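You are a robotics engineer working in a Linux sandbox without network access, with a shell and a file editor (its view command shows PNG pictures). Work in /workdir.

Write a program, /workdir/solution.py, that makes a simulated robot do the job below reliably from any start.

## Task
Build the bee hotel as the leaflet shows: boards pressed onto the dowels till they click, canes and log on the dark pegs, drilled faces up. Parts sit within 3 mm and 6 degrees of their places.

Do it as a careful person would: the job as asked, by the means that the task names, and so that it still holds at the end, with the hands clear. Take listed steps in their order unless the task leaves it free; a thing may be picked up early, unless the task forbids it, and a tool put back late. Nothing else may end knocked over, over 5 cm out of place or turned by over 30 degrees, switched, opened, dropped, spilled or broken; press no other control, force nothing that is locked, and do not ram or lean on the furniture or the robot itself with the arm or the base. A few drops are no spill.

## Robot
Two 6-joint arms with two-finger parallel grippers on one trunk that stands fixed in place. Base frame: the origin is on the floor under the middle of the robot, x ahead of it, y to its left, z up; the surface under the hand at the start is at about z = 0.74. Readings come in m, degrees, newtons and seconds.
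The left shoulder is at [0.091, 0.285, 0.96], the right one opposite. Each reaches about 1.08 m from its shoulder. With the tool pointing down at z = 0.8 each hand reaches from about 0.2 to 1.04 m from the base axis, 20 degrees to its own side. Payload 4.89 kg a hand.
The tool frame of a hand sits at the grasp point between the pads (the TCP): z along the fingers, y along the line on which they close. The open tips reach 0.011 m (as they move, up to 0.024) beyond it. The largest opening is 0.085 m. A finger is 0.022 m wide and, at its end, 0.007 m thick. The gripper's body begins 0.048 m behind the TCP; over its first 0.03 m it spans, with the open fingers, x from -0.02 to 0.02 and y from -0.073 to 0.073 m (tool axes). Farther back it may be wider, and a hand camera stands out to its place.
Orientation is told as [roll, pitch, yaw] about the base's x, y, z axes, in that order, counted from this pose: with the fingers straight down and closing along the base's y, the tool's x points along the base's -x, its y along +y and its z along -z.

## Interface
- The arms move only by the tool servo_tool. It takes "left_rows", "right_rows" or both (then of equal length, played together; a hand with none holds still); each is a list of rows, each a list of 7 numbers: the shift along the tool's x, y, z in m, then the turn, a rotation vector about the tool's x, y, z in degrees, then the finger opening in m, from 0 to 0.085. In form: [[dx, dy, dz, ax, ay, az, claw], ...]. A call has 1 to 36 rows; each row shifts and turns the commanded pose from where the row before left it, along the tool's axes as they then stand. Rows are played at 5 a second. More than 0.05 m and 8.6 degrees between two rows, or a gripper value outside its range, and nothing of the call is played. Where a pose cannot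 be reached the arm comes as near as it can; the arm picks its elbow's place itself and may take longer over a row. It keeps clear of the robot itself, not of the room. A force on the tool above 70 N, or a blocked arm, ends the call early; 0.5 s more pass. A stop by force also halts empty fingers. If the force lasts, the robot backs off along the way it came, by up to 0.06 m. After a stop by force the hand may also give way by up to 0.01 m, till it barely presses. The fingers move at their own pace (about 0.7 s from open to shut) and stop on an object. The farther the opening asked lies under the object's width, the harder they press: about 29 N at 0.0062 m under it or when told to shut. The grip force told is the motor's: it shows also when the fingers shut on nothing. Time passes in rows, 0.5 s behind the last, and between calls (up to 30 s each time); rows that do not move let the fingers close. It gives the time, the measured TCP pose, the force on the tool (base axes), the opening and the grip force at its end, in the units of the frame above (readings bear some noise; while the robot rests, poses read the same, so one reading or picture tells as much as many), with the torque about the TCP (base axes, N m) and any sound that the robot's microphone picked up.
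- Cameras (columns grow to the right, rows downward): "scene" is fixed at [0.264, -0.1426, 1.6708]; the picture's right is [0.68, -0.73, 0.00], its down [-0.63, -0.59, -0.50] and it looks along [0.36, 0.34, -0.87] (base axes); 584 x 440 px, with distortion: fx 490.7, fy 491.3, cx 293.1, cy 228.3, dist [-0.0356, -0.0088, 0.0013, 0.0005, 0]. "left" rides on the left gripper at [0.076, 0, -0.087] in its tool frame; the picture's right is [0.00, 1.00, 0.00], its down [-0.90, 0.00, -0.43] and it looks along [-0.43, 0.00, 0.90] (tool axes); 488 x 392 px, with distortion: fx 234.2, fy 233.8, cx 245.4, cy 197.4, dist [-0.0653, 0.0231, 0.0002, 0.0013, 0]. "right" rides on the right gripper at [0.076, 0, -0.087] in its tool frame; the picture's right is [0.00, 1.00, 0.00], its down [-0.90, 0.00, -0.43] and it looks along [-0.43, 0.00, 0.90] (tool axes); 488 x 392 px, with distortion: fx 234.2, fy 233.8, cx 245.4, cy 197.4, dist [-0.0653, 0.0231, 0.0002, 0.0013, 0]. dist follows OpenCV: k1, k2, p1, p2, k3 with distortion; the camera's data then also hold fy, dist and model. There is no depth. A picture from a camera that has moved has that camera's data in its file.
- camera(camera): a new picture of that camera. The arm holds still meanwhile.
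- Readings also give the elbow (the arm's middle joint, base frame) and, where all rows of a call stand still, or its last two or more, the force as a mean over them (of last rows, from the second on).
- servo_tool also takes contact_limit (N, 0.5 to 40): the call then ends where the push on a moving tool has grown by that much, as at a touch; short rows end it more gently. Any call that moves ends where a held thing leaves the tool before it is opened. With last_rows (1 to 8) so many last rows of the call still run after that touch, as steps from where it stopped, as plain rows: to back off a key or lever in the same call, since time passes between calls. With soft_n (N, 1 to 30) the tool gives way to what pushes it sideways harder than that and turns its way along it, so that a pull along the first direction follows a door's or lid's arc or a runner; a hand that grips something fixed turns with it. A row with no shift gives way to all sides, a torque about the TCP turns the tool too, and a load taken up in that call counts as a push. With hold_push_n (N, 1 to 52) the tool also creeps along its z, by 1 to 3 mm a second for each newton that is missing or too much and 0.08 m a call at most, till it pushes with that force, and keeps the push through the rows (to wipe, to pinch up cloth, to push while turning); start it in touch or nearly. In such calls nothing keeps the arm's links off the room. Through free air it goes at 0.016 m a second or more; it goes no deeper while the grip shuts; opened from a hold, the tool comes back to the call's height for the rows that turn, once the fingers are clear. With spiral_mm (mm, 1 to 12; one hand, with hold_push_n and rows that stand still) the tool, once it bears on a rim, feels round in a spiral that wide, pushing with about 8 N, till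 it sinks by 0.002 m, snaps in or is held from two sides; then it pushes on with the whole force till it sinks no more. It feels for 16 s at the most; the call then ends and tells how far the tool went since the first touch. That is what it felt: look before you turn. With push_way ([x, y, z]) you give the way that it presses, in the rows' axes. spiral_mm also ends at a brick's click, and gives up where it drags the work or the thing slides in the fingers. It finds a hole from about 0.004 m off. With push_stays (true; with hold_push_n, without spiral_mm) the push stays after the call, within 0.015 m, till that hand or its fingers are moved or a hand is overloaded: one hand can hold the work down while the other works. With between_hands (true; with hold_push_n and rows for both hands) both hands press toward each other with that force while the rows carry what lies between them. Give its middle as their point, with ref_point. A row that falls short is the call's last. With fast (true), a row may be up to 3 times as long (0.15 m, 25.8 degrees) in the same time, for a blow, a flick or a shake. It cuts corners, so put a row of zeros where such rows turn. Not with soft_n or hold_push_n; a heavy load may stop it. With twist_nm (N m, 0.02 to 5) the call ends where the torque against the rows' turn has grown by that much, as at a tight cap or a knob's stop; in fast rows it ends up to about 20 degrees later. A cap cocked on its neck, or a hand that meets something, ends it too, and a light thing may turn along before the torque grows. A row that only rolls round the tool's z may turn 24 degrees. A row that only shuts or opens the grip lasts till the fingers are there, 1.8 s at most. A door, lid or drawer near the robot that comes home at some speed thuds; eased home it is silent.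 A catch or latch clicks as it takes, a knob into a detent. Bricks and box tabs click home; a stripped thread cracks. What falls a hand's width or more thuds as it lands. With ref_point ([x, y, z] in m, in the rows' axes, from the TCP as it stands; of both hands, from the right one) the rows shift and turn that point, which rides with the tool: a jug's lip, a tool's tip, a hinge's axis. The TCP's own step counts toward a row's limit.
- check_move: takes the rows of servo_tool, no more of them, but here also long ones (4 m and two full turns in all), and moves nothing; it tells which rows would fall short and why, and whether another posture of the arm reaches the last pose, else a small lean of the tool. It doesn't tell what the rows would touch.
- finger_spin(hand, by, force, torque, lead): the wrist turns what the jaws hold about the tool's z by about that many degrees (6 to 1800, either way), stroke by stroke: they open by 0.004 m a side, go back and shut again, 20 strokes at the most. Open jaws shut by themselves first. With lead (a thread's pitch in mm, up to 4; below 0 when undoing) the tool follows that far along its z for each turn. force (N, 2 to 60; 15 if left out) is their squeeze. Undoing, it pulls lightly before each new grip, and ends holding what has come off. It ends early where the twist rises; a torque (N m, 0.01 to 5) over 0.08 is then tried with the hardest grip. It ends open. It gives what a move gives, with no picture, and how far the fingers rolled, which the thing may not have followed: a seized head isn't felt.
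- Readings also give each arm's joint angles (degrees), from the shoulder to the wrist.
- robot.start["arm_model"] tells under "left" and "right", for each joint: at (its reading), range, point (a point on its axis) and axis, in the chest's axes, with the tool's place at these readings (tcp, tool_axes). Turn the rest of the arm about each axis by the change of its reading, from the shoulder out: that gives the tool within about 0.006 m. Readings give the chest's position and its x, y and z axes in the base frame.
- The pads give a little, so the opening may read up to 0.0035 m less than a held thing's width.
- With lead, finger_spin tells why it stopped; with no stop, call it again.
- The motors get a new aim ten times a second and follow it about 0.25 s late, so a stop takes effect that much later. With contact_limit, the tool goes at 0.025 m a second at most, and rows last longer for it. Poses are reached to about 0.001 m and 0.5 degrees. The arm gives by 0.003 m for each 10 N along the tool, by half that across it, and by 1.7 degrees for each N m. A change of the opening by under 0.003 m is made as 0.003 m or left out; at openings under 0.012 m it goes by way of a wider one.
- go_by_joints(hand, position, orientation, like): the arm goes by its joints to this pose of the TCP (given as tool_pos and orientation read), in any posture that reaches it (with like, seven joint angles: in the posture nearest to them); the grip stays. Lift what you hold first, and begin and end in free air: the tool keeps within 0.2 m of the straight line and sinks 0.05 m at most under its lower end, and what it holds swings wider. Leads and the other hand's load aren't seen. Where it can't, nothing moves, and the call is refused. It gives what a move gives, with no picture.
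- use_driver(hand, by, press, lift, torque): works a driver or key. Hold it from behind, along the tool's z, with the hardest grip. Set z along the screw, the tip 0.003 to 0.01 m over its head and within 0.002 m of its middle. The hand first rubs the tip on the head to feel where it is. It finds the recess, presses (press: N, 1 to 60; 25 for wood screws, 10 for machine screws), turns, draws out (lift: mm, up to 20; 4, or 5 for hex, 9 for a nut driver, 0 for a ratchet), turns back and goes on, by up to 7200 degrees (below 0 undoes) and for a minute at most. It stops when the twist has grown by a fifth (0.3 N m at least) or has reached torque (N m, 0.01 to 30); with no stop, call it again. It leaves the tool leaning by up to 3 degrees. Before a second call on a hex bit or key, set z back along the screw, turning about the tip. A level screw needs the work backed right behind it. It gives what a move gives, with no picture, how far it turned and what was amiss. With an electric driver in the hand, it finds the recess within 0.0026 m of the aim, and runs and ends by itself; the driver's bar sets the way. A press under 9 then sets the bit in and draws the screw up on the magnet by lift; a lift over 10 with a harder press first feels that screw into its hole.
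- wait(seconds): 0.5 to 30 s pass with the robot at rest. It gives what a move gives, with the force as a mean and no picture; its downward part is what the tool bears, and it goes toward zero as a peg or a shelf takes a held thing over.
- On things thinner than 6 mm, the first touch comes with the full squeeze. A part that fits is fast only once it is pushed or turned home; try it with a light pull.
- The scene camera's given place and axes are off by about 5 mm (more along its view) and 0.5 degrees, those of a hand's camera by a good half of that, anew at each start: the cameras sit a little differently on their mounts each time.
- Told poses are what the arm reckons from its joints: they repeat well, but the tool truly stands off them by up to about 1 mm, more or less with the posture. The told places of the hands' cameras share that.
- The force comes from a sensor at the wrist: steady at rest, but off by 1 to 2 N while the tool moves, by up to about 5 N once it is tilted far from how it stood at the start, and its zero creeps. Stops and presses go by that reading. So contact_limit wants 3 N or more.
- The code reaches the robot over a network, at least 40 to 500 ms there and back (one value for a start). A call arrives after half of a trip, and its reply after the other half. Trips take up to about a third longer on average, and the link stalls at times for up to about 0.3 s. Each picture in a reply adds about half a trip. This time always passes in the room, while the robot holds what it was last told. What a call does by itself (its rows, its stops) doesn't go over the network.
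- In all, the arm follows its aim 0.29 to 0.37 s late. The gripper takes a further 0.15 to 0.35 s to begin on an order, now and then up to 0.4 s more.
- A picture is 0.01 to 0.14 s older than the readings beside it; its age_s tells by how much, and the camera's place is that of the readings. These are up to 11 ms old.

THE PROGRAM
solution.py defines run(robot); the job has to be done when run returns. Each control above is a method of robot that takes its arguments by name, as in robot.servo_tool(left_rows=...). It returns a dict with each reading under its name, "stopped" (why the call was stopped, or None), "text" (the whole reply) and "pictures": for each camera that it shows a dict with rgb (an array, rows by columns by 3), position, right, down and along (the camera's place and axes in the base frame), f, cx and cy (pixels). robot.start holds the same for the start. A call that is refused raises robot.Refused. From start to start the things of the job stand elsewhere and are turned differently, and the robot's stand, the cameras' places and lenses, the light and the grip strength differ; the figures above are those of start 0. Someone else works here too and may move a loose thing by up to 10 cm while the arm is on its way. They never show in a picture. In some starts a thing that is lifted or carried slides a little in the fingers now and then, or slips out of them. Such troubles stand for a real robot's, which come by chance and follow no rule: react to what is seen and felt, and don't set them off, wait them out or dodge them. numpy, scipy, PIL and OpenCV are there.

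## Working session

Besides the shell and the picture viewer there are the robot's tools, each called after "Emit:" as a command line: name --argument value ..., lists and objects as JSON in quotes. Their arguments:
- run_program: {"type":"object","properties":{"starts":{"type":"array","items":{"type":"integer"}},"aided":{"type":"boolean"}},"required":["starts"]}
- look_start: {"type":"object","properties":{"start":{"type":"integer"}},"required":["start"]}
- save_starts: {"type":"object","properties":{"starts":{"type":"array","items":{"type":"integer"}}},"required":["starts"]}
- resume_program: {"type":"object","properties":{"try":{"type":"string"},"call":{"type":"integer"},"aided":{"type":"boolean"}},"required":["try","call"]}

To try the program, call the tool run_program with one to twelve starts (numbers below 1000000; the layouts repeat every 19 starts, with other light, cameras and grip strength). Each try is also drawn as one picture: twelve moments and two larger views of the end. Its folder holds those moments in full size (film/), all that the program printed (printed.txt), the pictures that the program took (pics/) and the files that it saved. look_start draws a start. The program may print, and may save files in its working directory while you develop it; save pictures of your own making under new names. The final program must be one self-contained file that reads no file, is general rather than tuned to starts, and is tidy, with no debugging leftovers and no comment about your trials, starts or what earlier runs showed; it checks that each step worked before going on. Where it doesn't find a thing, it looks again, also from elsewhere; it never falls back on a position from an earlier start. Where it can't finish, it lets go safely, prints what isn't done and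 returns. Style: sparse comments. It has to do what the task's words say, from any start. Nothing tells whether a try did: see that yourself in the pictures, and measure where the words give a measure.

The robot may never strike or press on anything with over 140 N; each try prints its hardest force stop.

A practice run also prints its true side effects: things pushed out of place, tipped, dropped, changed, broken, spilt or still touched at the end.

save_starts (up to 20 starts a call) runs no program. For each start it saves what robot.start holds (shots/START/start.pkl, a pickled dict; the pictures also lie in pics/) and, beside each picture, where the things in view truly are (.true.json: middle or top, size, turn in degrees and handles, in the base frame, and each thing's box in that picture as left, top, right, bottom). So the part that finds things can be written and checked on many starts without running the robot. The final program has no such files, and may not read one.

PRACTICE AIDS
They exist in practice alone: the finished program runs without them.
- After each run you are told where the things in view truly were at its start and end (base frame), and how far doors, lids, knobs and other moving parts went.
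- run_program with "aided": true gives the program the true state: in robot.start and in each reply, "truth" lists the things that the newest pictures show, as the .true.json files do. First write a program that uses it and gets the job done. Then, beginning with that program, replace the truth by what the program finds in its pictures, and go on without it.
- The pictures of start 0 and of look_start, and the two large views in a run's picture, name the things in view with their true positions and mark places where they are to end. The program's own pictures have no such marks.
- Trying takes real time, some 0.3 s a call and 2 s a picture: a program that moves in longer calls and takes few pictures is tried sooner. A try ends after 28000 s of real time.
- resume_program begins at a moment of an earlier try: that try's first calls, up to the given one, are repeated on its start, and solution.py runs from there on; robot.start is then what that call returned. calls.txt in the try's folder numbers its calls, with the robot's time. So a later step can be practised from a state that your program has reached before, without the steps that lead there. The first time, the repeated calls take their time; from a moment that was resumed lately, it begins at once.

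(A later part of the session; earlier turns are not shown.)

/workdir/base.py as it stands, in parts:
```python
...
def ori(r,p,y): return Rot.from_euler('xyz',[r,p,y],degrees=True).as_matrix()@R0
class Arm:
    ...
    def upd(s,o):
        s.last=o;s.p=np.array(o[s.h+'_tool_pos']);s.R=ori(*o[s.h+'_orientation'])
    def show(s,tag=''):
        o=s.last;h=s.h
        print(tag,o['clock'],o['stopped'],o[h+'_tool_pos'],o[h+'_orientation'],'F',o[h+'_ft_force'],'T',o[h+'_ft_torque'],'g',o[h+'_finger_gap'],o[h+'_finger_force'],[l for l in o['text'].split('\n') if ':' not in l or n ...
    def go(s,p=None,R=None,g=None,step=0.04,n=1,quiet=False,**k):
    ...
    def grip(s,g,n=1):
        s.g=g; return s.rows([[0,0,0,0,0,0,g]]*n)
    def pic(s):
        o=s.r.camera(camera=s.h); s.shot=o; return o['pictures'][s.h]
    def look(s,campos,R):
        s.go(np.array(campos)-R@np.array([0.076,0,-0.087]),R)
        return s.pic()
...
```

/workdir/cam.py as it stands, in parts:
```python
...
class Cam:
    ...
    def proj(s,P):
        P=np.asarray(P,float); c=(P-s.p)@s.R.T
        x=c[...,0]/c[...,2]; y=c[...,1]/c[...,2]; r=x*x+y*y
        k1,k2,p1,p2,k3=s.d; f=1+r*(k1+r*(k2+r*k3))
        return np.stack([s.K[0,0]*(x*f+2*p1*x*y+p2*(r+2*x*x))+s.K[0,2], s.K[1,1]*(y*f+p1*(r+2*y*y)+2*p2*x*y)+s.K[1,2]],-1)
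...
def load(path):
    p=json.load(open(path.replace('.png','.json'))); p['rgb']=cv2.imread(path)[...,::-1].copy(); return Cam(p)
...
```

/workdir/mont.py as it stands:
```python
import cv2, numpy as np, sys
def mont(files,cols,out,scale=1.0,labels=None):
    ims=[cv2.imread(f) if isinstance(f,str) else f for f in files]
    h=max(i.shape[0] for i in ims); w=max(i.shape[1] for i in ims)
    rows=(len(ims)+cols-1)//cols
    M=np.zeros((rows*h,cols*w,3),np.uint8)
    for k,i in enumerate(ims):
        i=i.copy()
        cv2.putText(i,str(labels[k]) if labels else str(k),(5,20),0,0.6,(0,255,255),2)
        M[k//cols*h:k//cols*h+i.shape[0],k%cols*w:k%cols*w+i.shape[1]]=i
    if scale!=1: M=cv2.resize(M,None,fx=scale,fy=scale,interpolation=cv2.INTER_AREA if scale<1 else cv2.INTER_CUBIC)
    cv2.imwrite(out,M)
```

```bash
cd /workdir; head -c 600 runs/005_start0/printed.txt; python3 -c "
from mont import *
import glob
f=sorted(glob.glob('runs/005_start0/pics/*_left.png'))[1:]
print(len(f),[x[-12:-9] for x in f])
mont(f[1:22:2]+f[2:3],4,'tmp/m0.png',1,[x[-12:-9] for x in f[1:22:2]+f[2:3]])
mont(f[22:],4,'tmp/m1.png',1,[x[-12:-9] for x in f[22:]])
"
```

```text
go [ 0.45 -0.5   1.1 ] 2.8 None [0.4501, -0.5001, 1.1004] [0.2, -0.1, -0.1] F [-0.2, 0.0, 0.6] T [0.0, -0.02, 0.0] g 0.0853 0.0 []
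go [0.6802 0.279  0.9042] 5.2 None [0.6801, 0.2793, 0.904] [0.0, 0.1, -0.1] F [0.1, -0.2, 0.0] T [0.01, 0.02, 0.01] g 0.0853 0.1 []
{'stopped': None, 'text': 'taken', 'taken': '', 'truth': [{'name': 'back board', 'centre': [0.677, 0.279, 0.796], 'size': [0.159, 0.181, 0.112], 'yaw': -78.0, 'tilt': 0, 'foot_top_z': [0.74, 0.852]}, {'name': 'cross board', 'centre': [0.701, 0.496, 0.783], 'size': [0.095, 0.012, 0.07], 'yaw': -108.0, 'tilt': 0, 'foot_top_z': [0.748, 0.37 ['004', '006', '008', '011', '013', '015', '018', '020', '022', '025', '027', '029', '032', '037', '039', '042', '044', '046', '049', '051', '053', '056', '061', '064', '066', '069', '071', '074', '076', '079', '081', '084', '086', '089', '091', '094', '096']
```

View /workdir/tmp/m0.png

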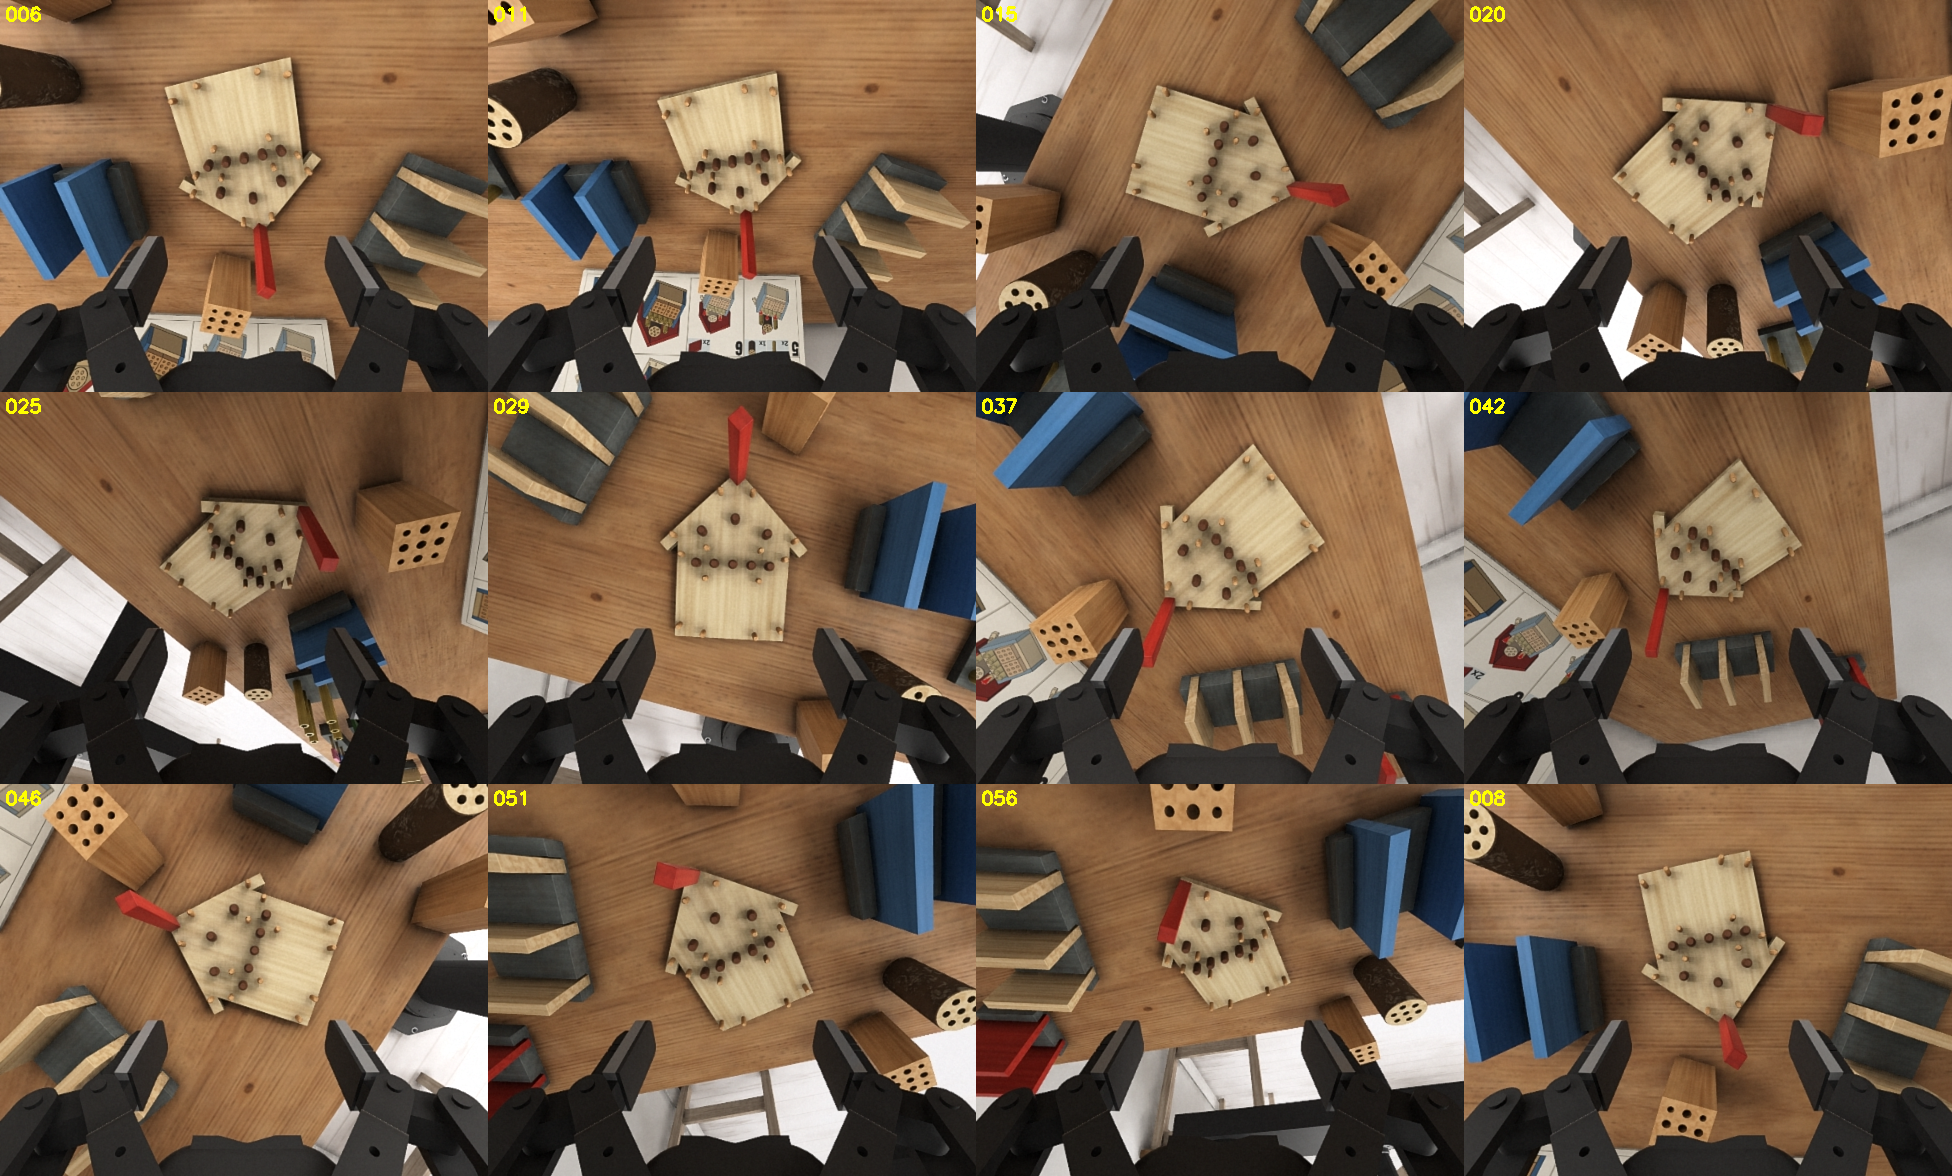

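View /workdir/tmp/m1.png

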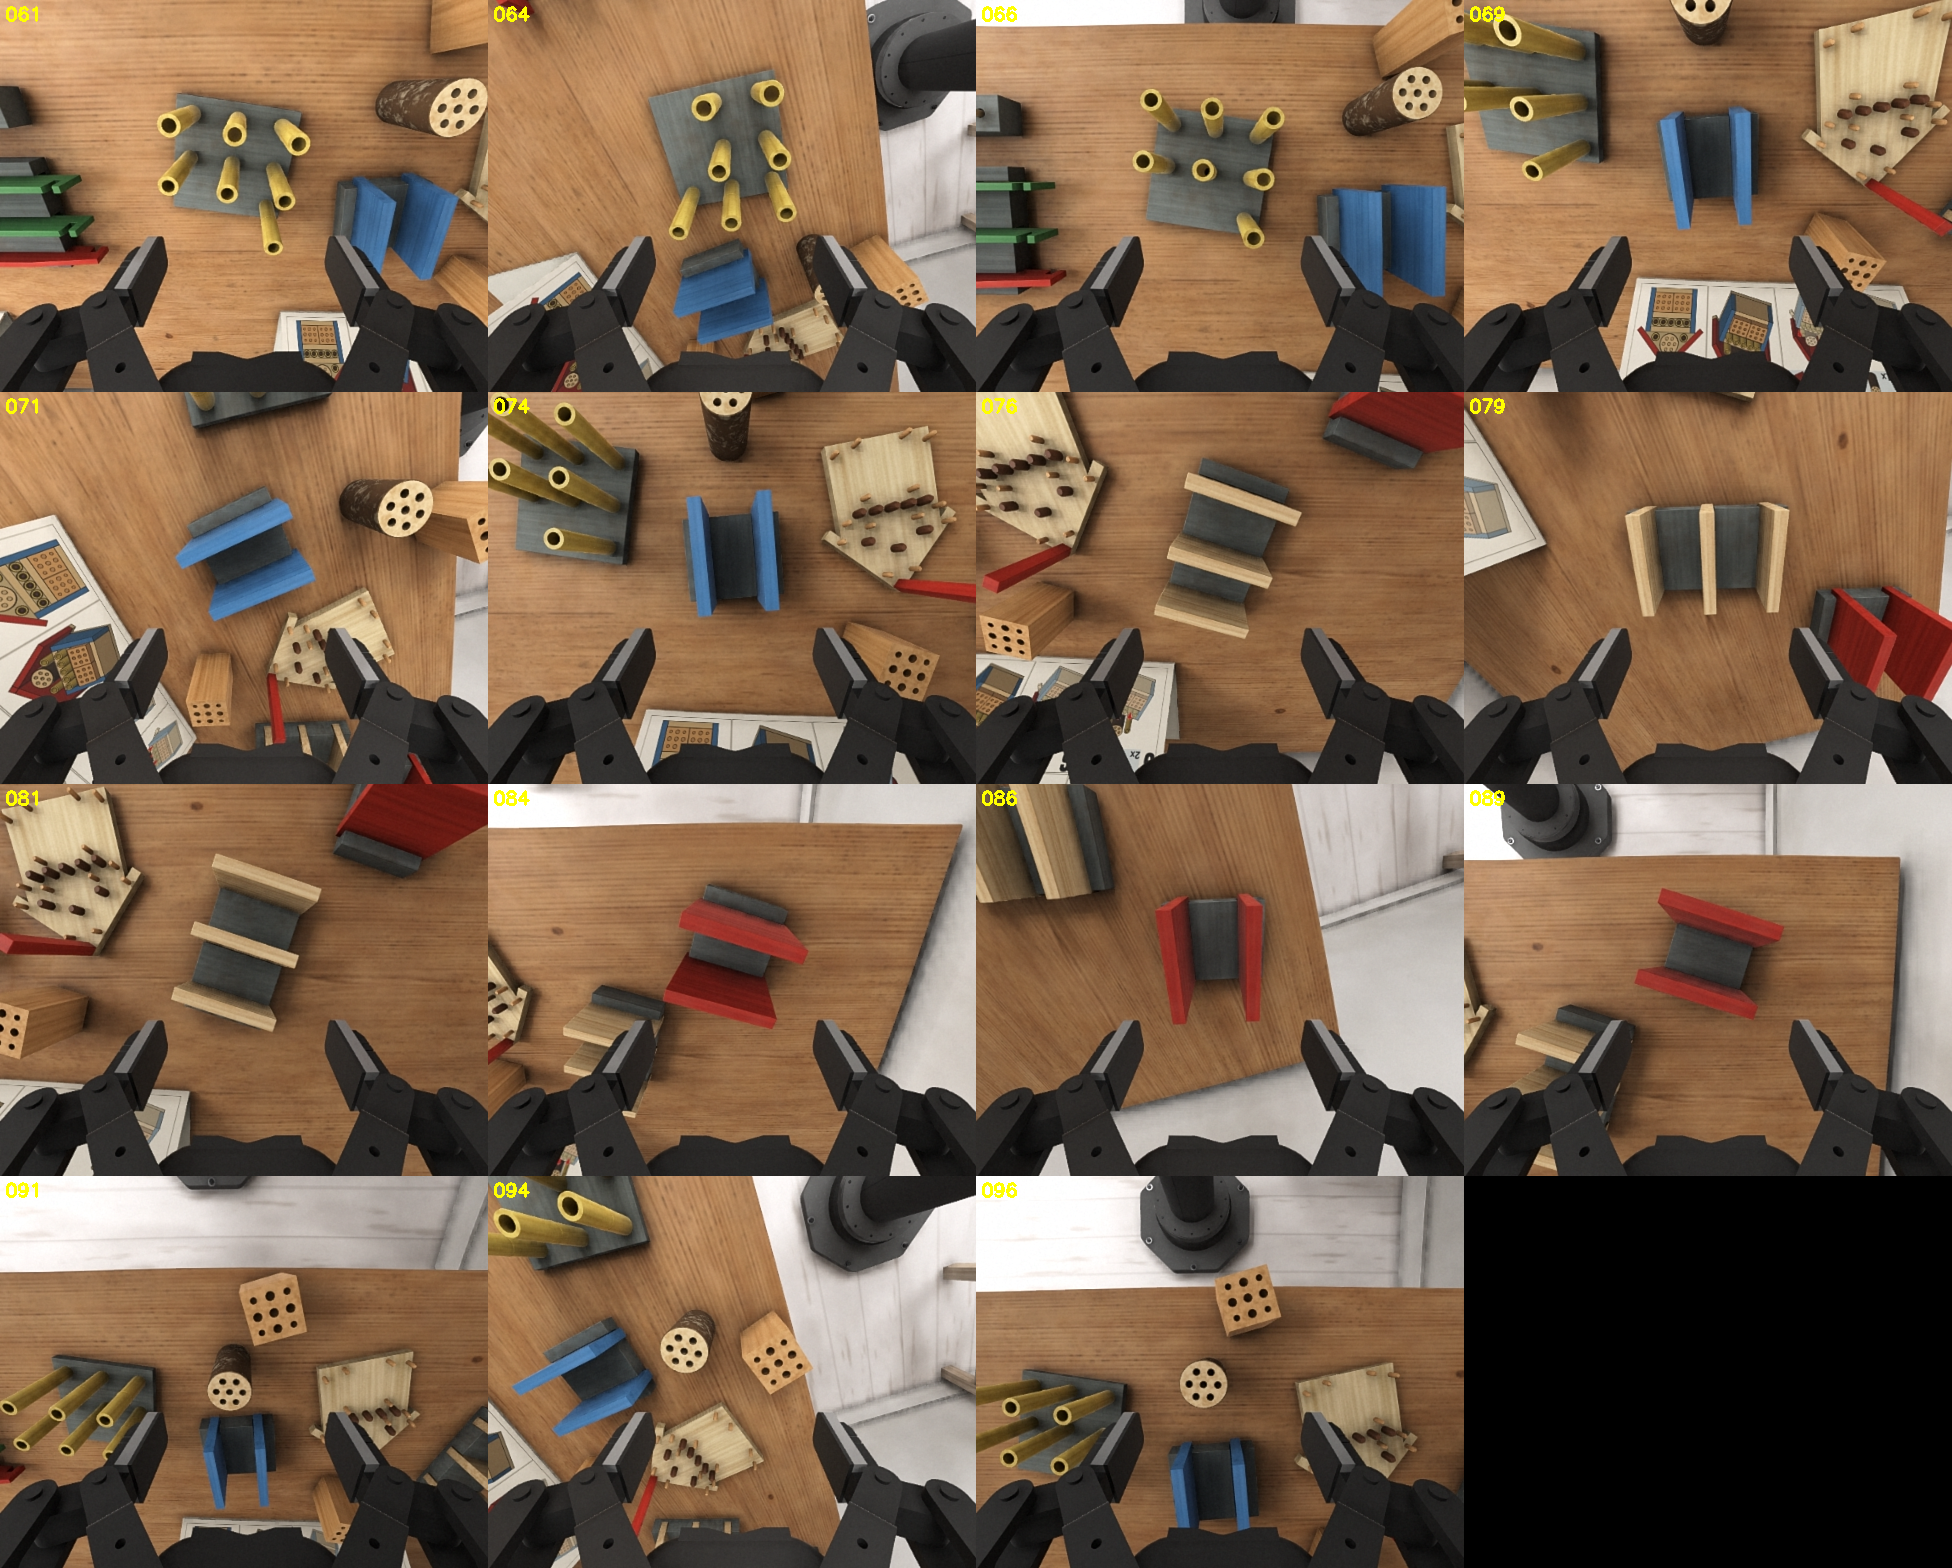

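```bash
cd /workdir; cat > t1.py <<'E'
from cam import *
from mont import *
import glob
f=sorted(glob.glob('runs/005_start0/pics/*_left.png'))[2:23]
a=np.radians(-78); R=np.array([[np.cos(a),-np.sin(a),0],[np.sin(a),np.cos(a),0],[0,0,1]]); o=np.array([0.677,0.279,0.752])
S=4
xs=np.arange(-90,90,1/S); ys=np.arange(100,-100,-1/S)
X,Y=np.meshgrid(xs,ys)
out=[]
for z in (0,12):
    P=np.stack([X,Y,X*0+z],-1)/1000@R.T+o
    acc=[]
    for x in f:
        c=load(x); uv=c.proj(P).astype(np.float32)
        acc.append(cv2.remap(c.rgb,uv[...,0],uv[...,1],cv2.INTER_CUBIC))
    m=np.median(acc,0).astype(np.uint8)[...,::-1].copy()
    for g in range(-80,90,20):
        cv2.line(m,(int((g+90)*S),0),(int((g+90)*S),10),(255,255,0)); cv2.putText(m,str(g),(int((g+90)*S),25),0,0.4,(255,255,0))
        cv2.line(m,(0,int((100-g)*S)),(10,int((100-g)*S)),(255,255,0)); cv2.putText(m,str(g),(12,int((100-g)*S)),0,0.4,(255,255,0))
    out.append(m)
mont(out,2,'tmp/m0.png')
E
python3 t1.py
```

```text
(no output)
```

View /workdir/tmp/m0.png

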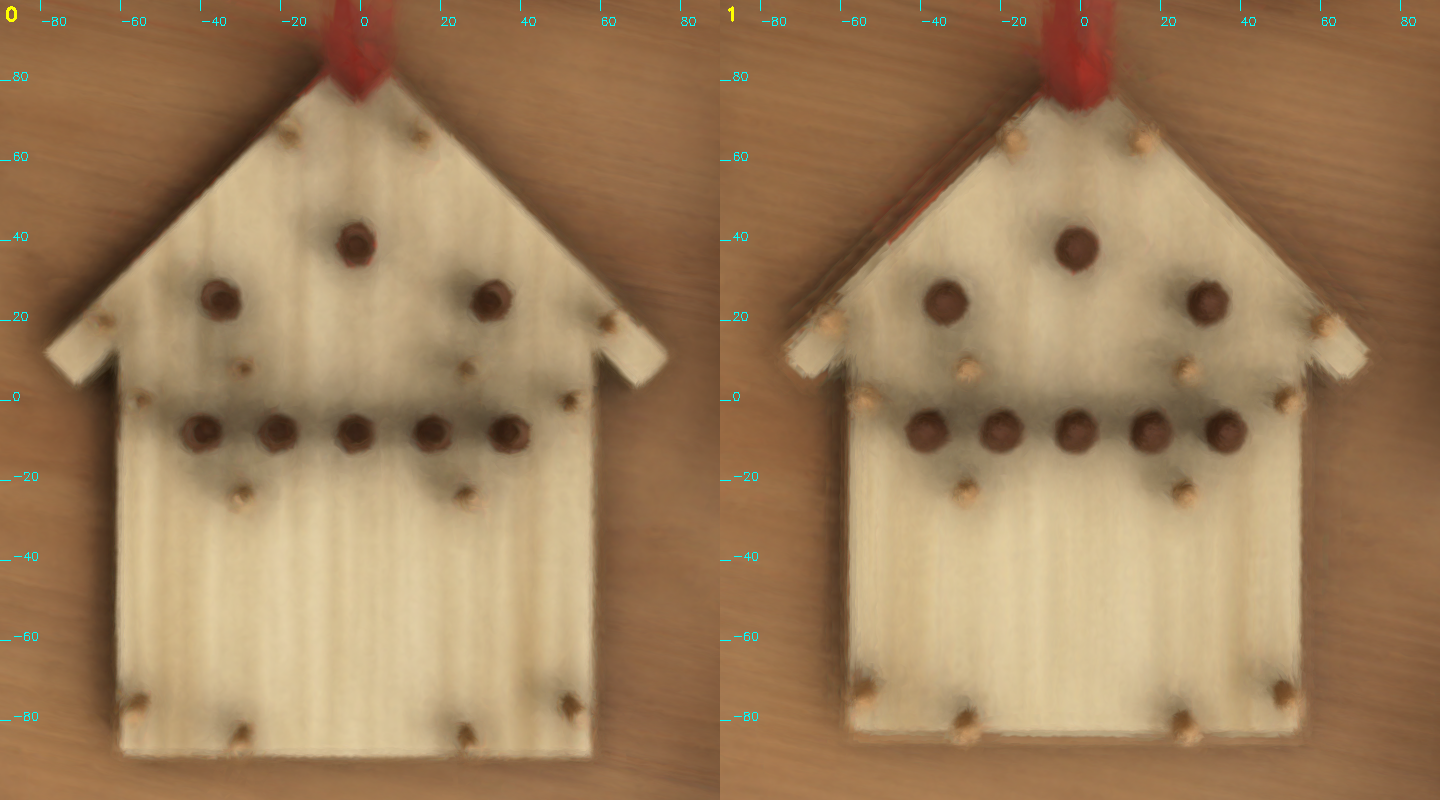

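```bash
cd /workdir; cat > core.py <<'E'
import numpy as np, cv2, json
from scipy.spatial.transform import Rotation
from scipy.optimize import least_squares

def pose(p=(0,0,0), R=None):
    T=np.eye(4); T[:3,3]=p
    if R is not None: T[:3,:3]=R
    return T
def turn(axis,deg): return Rotation.from_euler(axis,deg,degrees=True).as_matrix()
def flat(x,y,z,deg=0.): return pose((x,y,z),turn('z',deg))
def nudge(v): return pose(v[:3],Rotation.from_rotvec(v[3:6]).as_matrix())
def inv(T): return pose(-T[:3,:3].T@T[:3,3],T[:3,:3].T)
def apply(T,P): return np.asarray(P)@T[:3,:3].T+T[:3,3]
def yaw_of(T): return np.degrees(np.arctan2(T[1,0],T[0,0]))
MOUNT=pose((0.076,0,-0.087),np.array([[0,-np.cos(0.4437),-np.sin(0.4437)],[1,0,0],[0,-np.sin(0.4437),np.cos(0.4437)]]))

class Solid:
    def __init__(s,poly,z0,z1,colour,round_=False,taper=1.0,foot=True):
        poly=np.asarray(poly,float); n=len(poly); c=poly.mean(0)
        s.V=np.r_[np.c_[poly,np.full(n,z0)],np.c_[c+(poly-c)*taper,np.full(n,z1)]]
        i=np.arange(n); j=(i+1)%n
        N=np.cross(s.V[j]-s.V[i],s.V[i+n]-s.V[i]); N/=np.linalg.norm(N,axis=1)[:,None]
        s.N=np.r_[N,[[0,0,-1],[0,0,1]]]
        s.D=np.r_[(N*s.V[:n]).sum(1),-z0,z1]
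        s.E=np.r_[np.c_[i,j,i,np.full(n,n)],np.c_[i+n,j+n,i,np.full(n,n+1)],np.c_[i,i+n,(i-1)%n,i]]
        s.soft=np.r_[np.zeros(2*n,bool),np.full(n,round_)]
        s.colour=colour; s.c=s.V.mean(0); s.r=np.linalg.norm(s.V-s.c,axis=1).max()
    def edges(s,eye,step):
        front=s.N@eye>s.D
        a,b=front[s.E[:,2]],front[s.E[:,3]]
        k=np.flatnonzero(np.where(s.soft,a^b,a|b))
        A,B=s.V[s.E[k,0]],s.V[s.E[k,1]]
        L=np.linalg.norm(B-A,axis=1); m=np.maximum(1,np.round(L/step)).astype(int)
        e=np.repeat(np.arange(len(k)),m)
        t=(np.arange(m.sum())-np.repeat(np.cumsum(m)-m,m)+0.5)/m[e]
        return A[e]+(B-A)[e]*t[:,None],((B-A)/L[:,None])[e],k[e],t,(L/m/step)[e]
    def hides(s,eye,P,grow=-2e-4):
        d=P-eye; t=np.clip((d@(s.c-eye))/(d*d).sum(1),0,1)
        near=np.flatnonzero(np.linalg.norm(eye+d*t[:,None]-s.c,axis=1)<s.r+max(grow,0)*2)
        out=np.zeros(len(P),bool)
        if len(near):
            a=d[near]@s.N.T; b=s.D+grow-s.N@eye
            a[np.abs(a)<1e-12]=1e-12; q=b/a
            out[near]=np.maximum(np.where(a<0,q,-9).max(1),0)<np.minimum(np.where(a>0,q,9).min(1),1)
        return out
def rect(x,y,lx,ly,deg=0):
    return np.array([[-1,-1],[1,-1],[1,1],[-1,1]])*[lx/2,ly/2]@turn('z',deg)[:2,:2].T+[x,y]
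def ring(x,y,d,n=16):
    a=np.arange(n)*2*np.pi/n; r=d/2/np.cos(np.pi/n)**0.6
    return np.c_[x+r*np.cos(a),y+r*np.sin(a)]

class View:
    def __init__(s,p):
        u,_,v=np.linalg.svd(np.array([p['right'],p['down'],p['along']],float).T)
        s.told=pose(p['position'],u@v); s.T=s.told
        s.f=np.array([p['f'],p.get('fy',p['f'])]); s.c=np.array([p['cx'],p['cy']]); s.d=np.array(p.get('dist',[0]*5),float)
        s.rgb=np.asarray(p['rgb']); s.img=s.rgb.astype(np.float32)
    def project(s,P,T=None):
        T=s.T if T is None else T
        c=(P-T[:3,3])@T[:3,:3]
        x=c[...,0]/c[...,2]; y=c[...,1]/c[...,2]; r=x*x+y*y
        k1,k2,p1,p2,k3=s.d; g=1+r*(k1+r*(k2+r*k3))
        return np.stack([x*g+2*p1*x*y+p2*(r+2*x*x),y*g+p1*(r+2*y*y)+2*p2*x*y],-1)*s.f+s.c
    def at(s,uv):
        uv=uv.astype(np.float32); return cv2.remap(s.img,uv[...,0],uv[...,1],cv2.INTER_CUBIC,borderMode=cv2.BORDER_REPLICATE)
    def find_edges(s,uv,tan,reach):
        nor=tan[:,::-1]*[1,-1]
        o=np.arange(-reach-1.5,reach+1.51,0.5)
        pts=uv[:,None]+o[:,None]*nor[:,None]
        prof=sum(s.at(pts+tan[:,None]*k) for k in (-1,0,1))/3
        g=np.linalg.norm(prof[:,4:]-prof[:,:-4]+prof[:,3:-1]-prof[:,1:-3],axis=2)/3; o=o[2:-2]
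        peak=(g[:,1:-1]>g[:,:-2])&(g[:,1:-1]>=g[:,2:])
        k=np.argmax(peak*g[:,1:-1]*np.exp(-0.5*(o[1:-1]/(0.7*reach))**2),1)+1; i=np.arange(len(k))
        a,b,c=g[i,k-1],g[i,k],g[i,k+1]
        off=o[k]+0.25*(a-c)/np.minimum(a-2*b+c,-1e-6)
        ok=peak.any(1)
        return nor,np.where(ok,off,0),b*ok
def load(path):
    p=json.load(open(path.replace('.png','.json'))); p['rgb']=cv2.imread(path)[...,::-1].copy(); return View(p)
E
cat > t2.py <<'E'
from core import *
from mont import *
import glob
f=sorted(glob.glob('runs/005_start0/pics/*_left.png'))[2:23]
V=[load(x) for x in f]
G=dict(w=59.5,y0=-90.5,ya=90.5,rl=112,c0=-84.5,c1=-24.5,c2=7.5,cx=28,row=-8.5,pitch=19,gx=34,gy=24.5,ly=38.5,sx=53.5,s0=-77,s1=0,r0x=63.5,r0y=19.5,r1x=16.5,r1y=66,dh=10,dd=6,ph=12,pd=10.5,ph2=15,pt=0.7,post=100)
keys=list(G)
def model(g):
    g={k:v/1000 for k,v in g.items()}
    S=[Solid([[-g['w'],g['y0']],[g['w'],g['y0']],[g['w'],g['ya']-g['w']-.001],[0,g['ya']-.001],[-g['w'],g['ya']-g['w']-.001]],-.012,0,0)]
    q=np.sqrt(.5)
    for s in (-1,1):
        S.append(Solid(rect(s*(g['rl']/2-.006)*q,g['ya']-(g['rl']/2+.006)*q,g['rl'],.012,-45*s),-.012,0,0))
    S.append(Solid(rect(0,g['ya']-.012*q,.012,.012,45),0,g['post'],0))
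    for s in (-1,1):
        for x,y in [(g['cx'],g['c0']),(g['cx'],g['c1']),(g['cx'],g['c2']),(g['sx'],g['s0']),(g['sx'],g['s1']),(g['r0x'],g['r0y']),(g['r1x'],g['r1y'])]:
            S.append(Solid(ring(s*x,y,g['dd'],12),0,g['dh'],0,True))
    for x,y in [(i*g['pitch'],g['row']) for i in range(-2,3)]+[(-g['gx'],g['gy']),(g['gx'],g['gy']),(0,g['ly'])]:
        S.append(Solid(ring(x,y,g['pd']),0,g['ph'],0,True))
        S.append(Solid(ring(x,y,g['pd']),g['ph'],g['ph2'],0,True,g['pt']*1000))
    return S
x=np.r_[0.677,0.278,0.752,-78,np.zeros(6),[G[k] for k in keys]]
def un(x): return flat(*x[:4]),nudge(x[4:10]/1000),dict(zip(keys,x[10:]))
for it,reach in enumerate((5,4,3,3,2,2,1.5,1.5)):
    T,C,g=un(x); S=model(g); obs=[]
    for v in V:
        v.T=v.told@C; eye=apply(inv(T),v.T[:3,3]); E=[s.edges(eye,0.002) for s in S]
        P=np.concatenate([e[0] for e in E]); D=np.concatenate([e[1] for e in E]); t=np.concatenate([e[3] for e in E]); wl=np.concatenate([e[4] for e in E])
        base=np.cumsum([0]+[len(s.V) for s in S]); ij=np.concatenate([s.E[e[2],:2]+b for s,e,b in zip(S,E,base)])
        hid=np.any([s.hides(eye,P) for s in S],0)
        hid|=(S[0].hides(P[0]*0+[0,0,-.006],P*1.0,grow=-1)&False)
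        inner=(P[:,2]<1e-6)&((np.r_[P,][:,:2]@S[0].N[:5,:2].T-S[0].D[:5]).max(1)<-3e-4)&(np.concatenate([np.full(len(e[0]),i) for i,e in enumerate(E)])<3)
        hid|=inner|(P[:,2]<-0.011)
        uv=v.project(apply(T,P)); tan=v.project(apply(T,P+D*1e-4))-uv; tan/=np.linalg.norm(tan,axis=1)[:,None]
        k=~hid&(uv[:,1]>5)&(uv[:,1]<300)
        nor,off,st=v.find_edges(uv[k],tan[k],reach)
        obs.append((ij[k],t[k],nor,(uv[k]*nor).sum(1)+off,np.clip((st-3)/12,0,1)*np.sqrt(np.minimum(wl[k],1))))
    def res(x,split=False):
        T,C,g=un(x); W=apply(T,np.concatenate([s.V for s in model(g)]))
        r=[w*((v.project(W[ij[:,0]]*(1-t[:,None])+W[ij[:,1]]*t[:,None],v.told@C)*nor).sum(1)-d) for v,(ij,t,nor,d,w) in zip(V,obs)]
        if split: return r
        return np.concatenate(r+[(x[10:]-[G[k] for k in keys])*(0.3 if it>1 else 100)])
    sc=np.r_[.001,.001,.001,1,np.ones(len(x)-4)]
    r=least_squares(lambda y:res(x+y*sc),np.zeros(len(x)),loss='cauchy',f_scale=0.5,diff_step=None,max_nfev=12)
    x=x+r.x*sc
    print(it,np.median(np.abs(r.fun)),x[:10].round(4))
print({k:round(float(v),2) for k,v in un(x)[2].items()})
print([round(float(np.median(np.abs(r[r!=0]))),2) for r in res(x,True)])
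T,C,g=un(x); out=[]
for i in (0,2,11):
    v=V[i]; ij,t,nor,d,w=obs[i]; W=apply(T,np.concatenate([s.V for s in model(g)])); uv=v.project(W[ij[:,0]]*(1-t[:,None])+W[ij[:,1]]*t[:,None],v.told@C)
    x0,y0=(np.median(uv,0)-[80,80]).astype(int); im=cv2.resize(v.rgb[y0:y0+130,x0:x0+160,::-1],None,fx=4,fy=4,interpolation=cv2.INTER_CUBIC); out.append(im.copy())
    for p in (uv-[x0,y0]+.5)*4: cv2.circle(im,(int(p[0]),int(p[1])),0,(255,255,0))
    out.append(im)
mont(out[::2]+out[1::2],3,'tmp/m0.png')
E
time python3 t2.py
```

```text
0 0.35033493533413207 [ 6.77100e-01  2.79900e-01  7.52000e-01 -7.82916e+01 -3.71000e-02
  1.32900e-01 -3.59230e+00  3.39460e+00  7.44200e-01  2.69980e+00]
1 0.27320942387700176 [ 6.77100e-01  2.80000e-01  7.51900e-01 -7.83062e+01 -6.81000e-02
  1.75900e-01 -4.73290e+00  3.05050e+00  8.18100e-01  2.90010e+00]
2 0.2433384255774537 [  0.677    0.2799   0.7518 -78.3078  -0.0951   0.4994  -7.1851   2.8989
   0.9103   2.963 ]
3 0.2233173205403034 [  0.677    0.2799   0.7518 -78.3087  -0.0903   0.5206  -7.3147   2.8915
   0.887    3.0046]
4 0.2200062140441048 [  0.677    0.2799   0.7518 -78.3009  -0.079    0.4953  -7.323    2.7955
   0.872    2.7619]
5 0.2185124086439032 [ 6.76900e-01  2.79900e-01  7.51800e-01 -7.83014e+01 -7.74000e-02
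  4.93900e-01 -7.32140e+00  2.78520e+00  8.64700e-01  2.76200e+00]
6 0.21166298186574295 [ 6.76900e-01  2.79900e-01  7.51900e-01 -7.82999e+01 -7.37000e-02
  4.89800e-01 -7.31690e+00  2.76300e+00  8.54000e-01  2.69060e+00]
7 0.2114851535272919 [ 6.76900e-01  2.79900e-01  7.51900e-01 -7.83021e+01 -7.13000e-02
  4.89900e-01 -7.32330e+00  2.75950e+00  8.38400e-01  2.71680e+00]
{'w': 61.07, 'y0': -91.43, 'ya': 92.89, 'rl': 114.28, 'c0': -85.17, 'c1': -24.95, 'c2': 7.32, 'cx': 28.38, 'row': -8.23, 'pitch': 19.33, 'gx': 33.97, 'gy': 25.08, 'ly': 39.09, 'sx': 54.7, 's0': -77.58, 's1': -0.35, 'r0x': 63.95, 'r0y': 19.53, 'r1x': 16.68, 'r1y': 66.72, 'dh': 14.75, 'dd': 4.79, 'ph': -0.09, 'pd': 9.31, 'ph2': 11.9, 'pt': 1.09, 'post': 101.45}
[0.2, 0.19, 0.21, 0.18, 0.18, 0.18, 0.23, 0.22, 0.32, 0.22, 0.23, 0.28, 0.2, 0.19, 0.21, 0.23, 0.27, 0.22, 0.17, 0.19, 0.23]
real	0m41.443s
user	0m50.209s
sys	0m1.617s
```

View /workdir/tmp/m0.png

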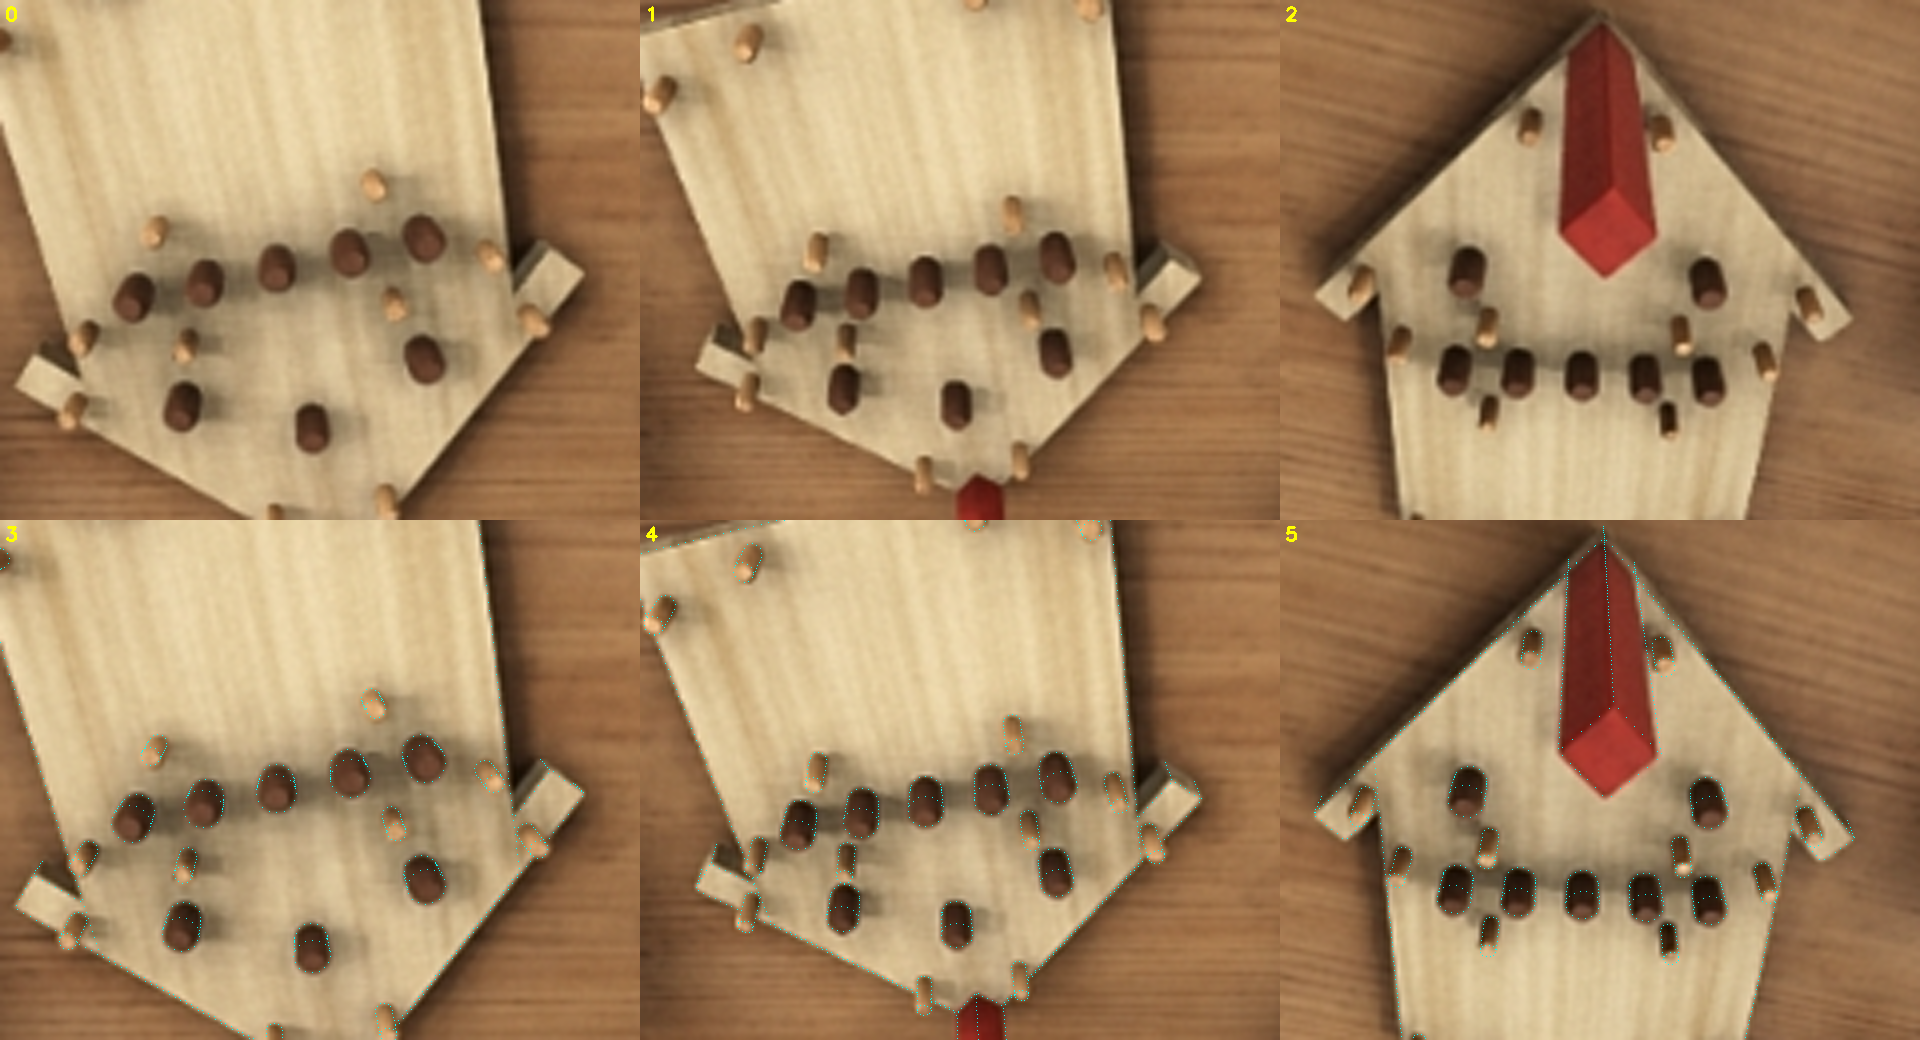

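```bash
cd /workdir; cat base.py > solution.py; cat >> solution.py <<'E'
def get(L,name,i=0):
    L.pic(); T=[t for t in L.shot['truth'] if t['name']==name]; print(T[i]); return T[i]
def run(robot):
    L=Arm(robot,'left'); Rr=Arm(robot,'right')
    Rr.go([0.45,-0.5,1.1],ori(0,0,0))
    L.go([0.53,0.42,0.80],ori(0,0,0))
    for g in (0.085,0.05,0.02,0.0):
        L.go([0.53,0.42,0.775],ori(0,0,0),g=g,n=4)
        L.go([0.53,0.42,0.745],ori(0,0,0),contact_limit=4,n=15)
        L.upd(robot.wait(seconds=0.5)); L.show()
        L.go([0.53,0.42,0.775],ori(0,0,0))
    L.go([0.53,0.42,1.0],ori(0,0,0),g=0.085)
    L.go([0.65,0.18,1.0],ori(0,0,-90))
    Rr.go([0.65,-0.2,1.05],ori(0,-30,45))
    Rr.look([0.65,-0.02,0.99],ori(0,-65,90))
    for g in (0.05,0.02,0.0):
        L.grip(g,3); Rr.pic(); L.pic()
    L.go([0.65,0.18,1.0],ori(0,0,0)); Rr.pic()
    L.go([0.7,0.45,0.95],ori(0,0,-18),g=0.085)
    t=get(L,'cross board'); c=np.array(t['centre'])
    R=ori(0,0,t['yaw']+180)
    L.go(c+[0,0,0.09],R,g=0.03)
    L.go(c+[0,0,0.035+0.024-0.03],R); L.pic()
    L.grip(0.0); L.pic()
    L.go(c+[0,0,0.07],R,n=8); L.go(c+[0,0,0.25],R); L.pic()
    L.go([0.65,0.22,1.1],ori(0,0,0)); L.pic();Rr.pic()
    L.go([0.65,0.20,1.1],ori(-30,0,0)); Rr.pic()
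    L.go([0.65,0.20,1.07],ori(-60,0,0)); Rr.pic()
    L.go([0.7,0.45,1.05],R)
    L.go(c+[0,0,0.07],R)
    L.go(c+[0,0,0.035+0.024-0.032],R,contact_limit=5,n=10)
    L.grip(0.03); L.go(c+[0,0,0.2],R,g=0.03); L.grip(0.085)
    Rr.go([0.45,-0.5,1.1],ori(0,0,0))
    L.go([0.677,0.279,0.95],ori(0,0,0))
    t=get(L,'back board'); c=np.array(t['centre'])
    for dy,p,z in ((0,0,0.80),(0,-20,0.80),(0,-40,0.81)):
        L.go([c[0]+0.0,c[1],z],ori(0,p,12)); L.pic()
    L.go([c[0],c[1],0.95],ori(0,0,12))
E
```

```text
(no output)
```

Emit:
run_program --starts '[0]' --aided true

```text
start 0: the program ran to its end; ended at 103 s after 67 calls; force stops 0; side effects: none; picture: runs/006_start0/film.png
truly, at the start (base frame, m): back board middle [0.677, 0.279, 0.796], turned -78.0 degrees; cross board middle [0.701, 0.496, 0.783], turned -108.0 degrees; cross board middle [0.758, 0.478, 0.783], turned -108.0 degrees; cross board middle [0.815, 0.459, 0.783], turned -108.0 degrees; side board middle [0.723, 0.13, 0.783], turned -85.0 degrees; roof board middle [0.576, 0.649, 0.798], turned -108.0 degrees; side board middle [0.728, 0.07, 0.783], turned -85.0 degrees; roof board middle [0.639, 0.629, 0.798], turned -108.0 degrees; drilled block middle [0.831, 0.256, 0.782], turned -16.0 degrees; drilled block middle [0.516, 0.133, 0.782], turned -164.0 degrees; drilled log middle [0.592, 0.094, 0.782], turned -152.0 degrees; bamboo cane middle [0.617, -0.03, 0.794], turned -99.0 degrees; bamboo cane middle [0.61, -0.078, 0.794], turned -99.0 degrees; bamboo cane middle [0.603, -0.125, 0.794], turned -99.0 degrees; bamboo cane middle [0.665, -0.037, 0.794], turned -99.0 degrees; bamboo cane middle [0.658, -0.085, 0.794], turned -99.0 degrees
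truly, at the end (base frame, m): back board middle [0.677, 0.279, 0.796], turned -78.0 degrees; cross board middle [0.702, 0.496, 0.783], turned -108.0 degrees; cross board middle [0.758, 0.478, 0.783], turned -108.0 degrees; cross board middle [0.815, 0.459, 0.783], turned -108.0 degrees; side board middle [0.723, 0.13, 0.783], turned -85.0 degrees; roof board middle [0.576, 0.649, 0.798], turned -108.0 degrees; side board middle [0.728, 0.07, 0.783], turned -85.0 degrees; roof board middle [0.639, 0.629, 0.798], turned -108.0 degrees; drilled block middle [0.831, 0.256, 0.782], turned -16.0 degrees; drilled block middle [0.516, 0.133, 0.782], turned -164.0 degrees; drilled log middle [0.592, 0.094, 0.782], turned -152.0 degrees; bamboo cane middle [0.617, -0.03, 0.794], turned -99.0 degrees; bamboo cane middle [0.61, -0.078, 0.794], turned -99.0 degrees; bamboo cane middle [0.603, -0.125, 0.794], turned -99.0 degrees; bamboo cane middle [0.665, -0.037, 0.794], turned -99.0 degrees; bamboo cane middle [0.658, -0.085, 0.794], turned -99.0 degrees
 None [0.7007, 0.4959, 1.0333] [-0.1, -0.1, 71.8] F [0.1, -0.1, -0.6] T [0.01, 0.02, 0.0] g 0.012 28.1 []
go [0.65 0.22 1.1 ] 70.5 None [0.6507, 0.2201, 1.1003] [-0.1, 0.4, 0.2] F [0.0, 0.3, -0.1] T [-0.06, 0.01, 0.0] g 0.012 28.6 []
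go [0.65 0.2  1.1 ] 72.7 None [0.6496, 0.2, 1.1] [-29.9, -0.2, -0.2] F [0.5, -0.1, -0.7] T [-0.02, 0.07, -0.01] g 0.012 28.9 []
go [0.65 0.2  1.07] 74.6 None [0.6507, 0.1997, 1.0703] [-60.1, -0.1, -0.1] F [1.9, 0.0, -1.3] T [-0.14, 0.11, -0.22] g 0.012 28.5 []
go [0.7  0.45 1.05] 78.1 None [0.6991, 0.4504, 1.0503] [0.0, -0.1, 71.9] F [-0.2, -0.6, -0.8] T [0.09, -0.03, 0.01] g 0.012 29.2 []
go [0.701 0.496 0.853] 80.1 None [0.7, 0.4961, 0.8529] [0.1, 0.1, 72.4] F [0.1, 0.0, -0.6] T [0.01, 0.01, 0.02] g 0.012 28.5 []
go [0.701 0.496 0.81 ] 83.2 stopped in row 10 (left hand): the force on the tool changed by as much as was asked; the commanded pose now lies on the row's line, as far along as the tool got [0.7014, 0.4955, 0.8116] [0.0, -0.3, 71.9] F [0.1, 0.0, 0.7] T [-0.02, 0.02, 0.01] g 0.012 28.9 ["stopped in row 10 (left hand): the force on the tool changed by as much as was asked; the commanded pose now lies on the row's line, as far along as the tool got"]
rows 84.8 None [0.7013, 0.4956, 0.8116] [0.0, -0.3, 71.9] F [0.0, -0.1, 0.1] T [0.0, 0.0, 0.0] g 0.03 0.0 []
go [0.701 0.496 0.983] 86.6 None [0.7007, 0.497, 0.9833] [0.1, 0.1, 71.9] F [-0.3, -0.5, -0.5] T [0.07, -0.04, -0.01] g 0.03 0.1 []
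rows 88.2 None [0.7009, 0.4966, 0.9835] [-0.1, 0.2, 71.9] F [-0.3, -0.6, -0.5] T [0.08, -0.06, 0.01] g 0.0848 0.0 []
go [ 0.45 -0.5   1.1 ] 92.4 None [0.4494, -0.5001, 1.0982] [0.5, -0.1, 0.1] F [0.4, -0.2, 0.3] T [0.01, 0.06, 0.0] g 0.0853 0.2 []
go [0.677 0.279 0.95 ] 95.1 None [0.677, 0.2788, 0.9502] [-0.2, 0.0, 0.1] F [0.1, 0.0, 0.0] T [-0.02, 0.02, 0.0] g 0.0848 0.1 []
{'name': 'back board', 'centre': [0.677, 0.279, 0.796], 'size': [0.159, 0.181, 0.112], 'yaw': -78.0, 'tilt': 0, 'foot_top_z': [0.74, 0.852]}
go [0.677 0.279 0.8  ] 96.9 None [0.6774, 0.2798, 0.8001] [0.2, 0.4, 11.9] F [0.4, 0.0, 0.1] T [-0.01, 0.05, 0.01] g 0.0848 0.1 []
go [0.677 0.279 0.8  ] 98.6 None [0.6773, 0.279, 0.7997] [-0.3, -20.3, 12.0] F [0.0, -0.6, 0.0] T [0.07, 0.0, 0.03] g 0.0848 0.0 []
go [0.677 0.279 0.81 ] 100.4 None [0.6768, 0.2792, 0.8107] [0.2, -40.0, 12.0] F [-0.4, -1.4, -0.5] T [0.17, -0.11, 0.07] g 0.0848 0.1 []
go [0.677 0.279 0.95 ] 102.8 None [0.6763, 0.2787, 0.9499] [-0.2, -0.3, 12.0] F [0.1, -0.3, -0.1] T [0.04, 0.01, 0.0] g 0.0848 0.2 []
```

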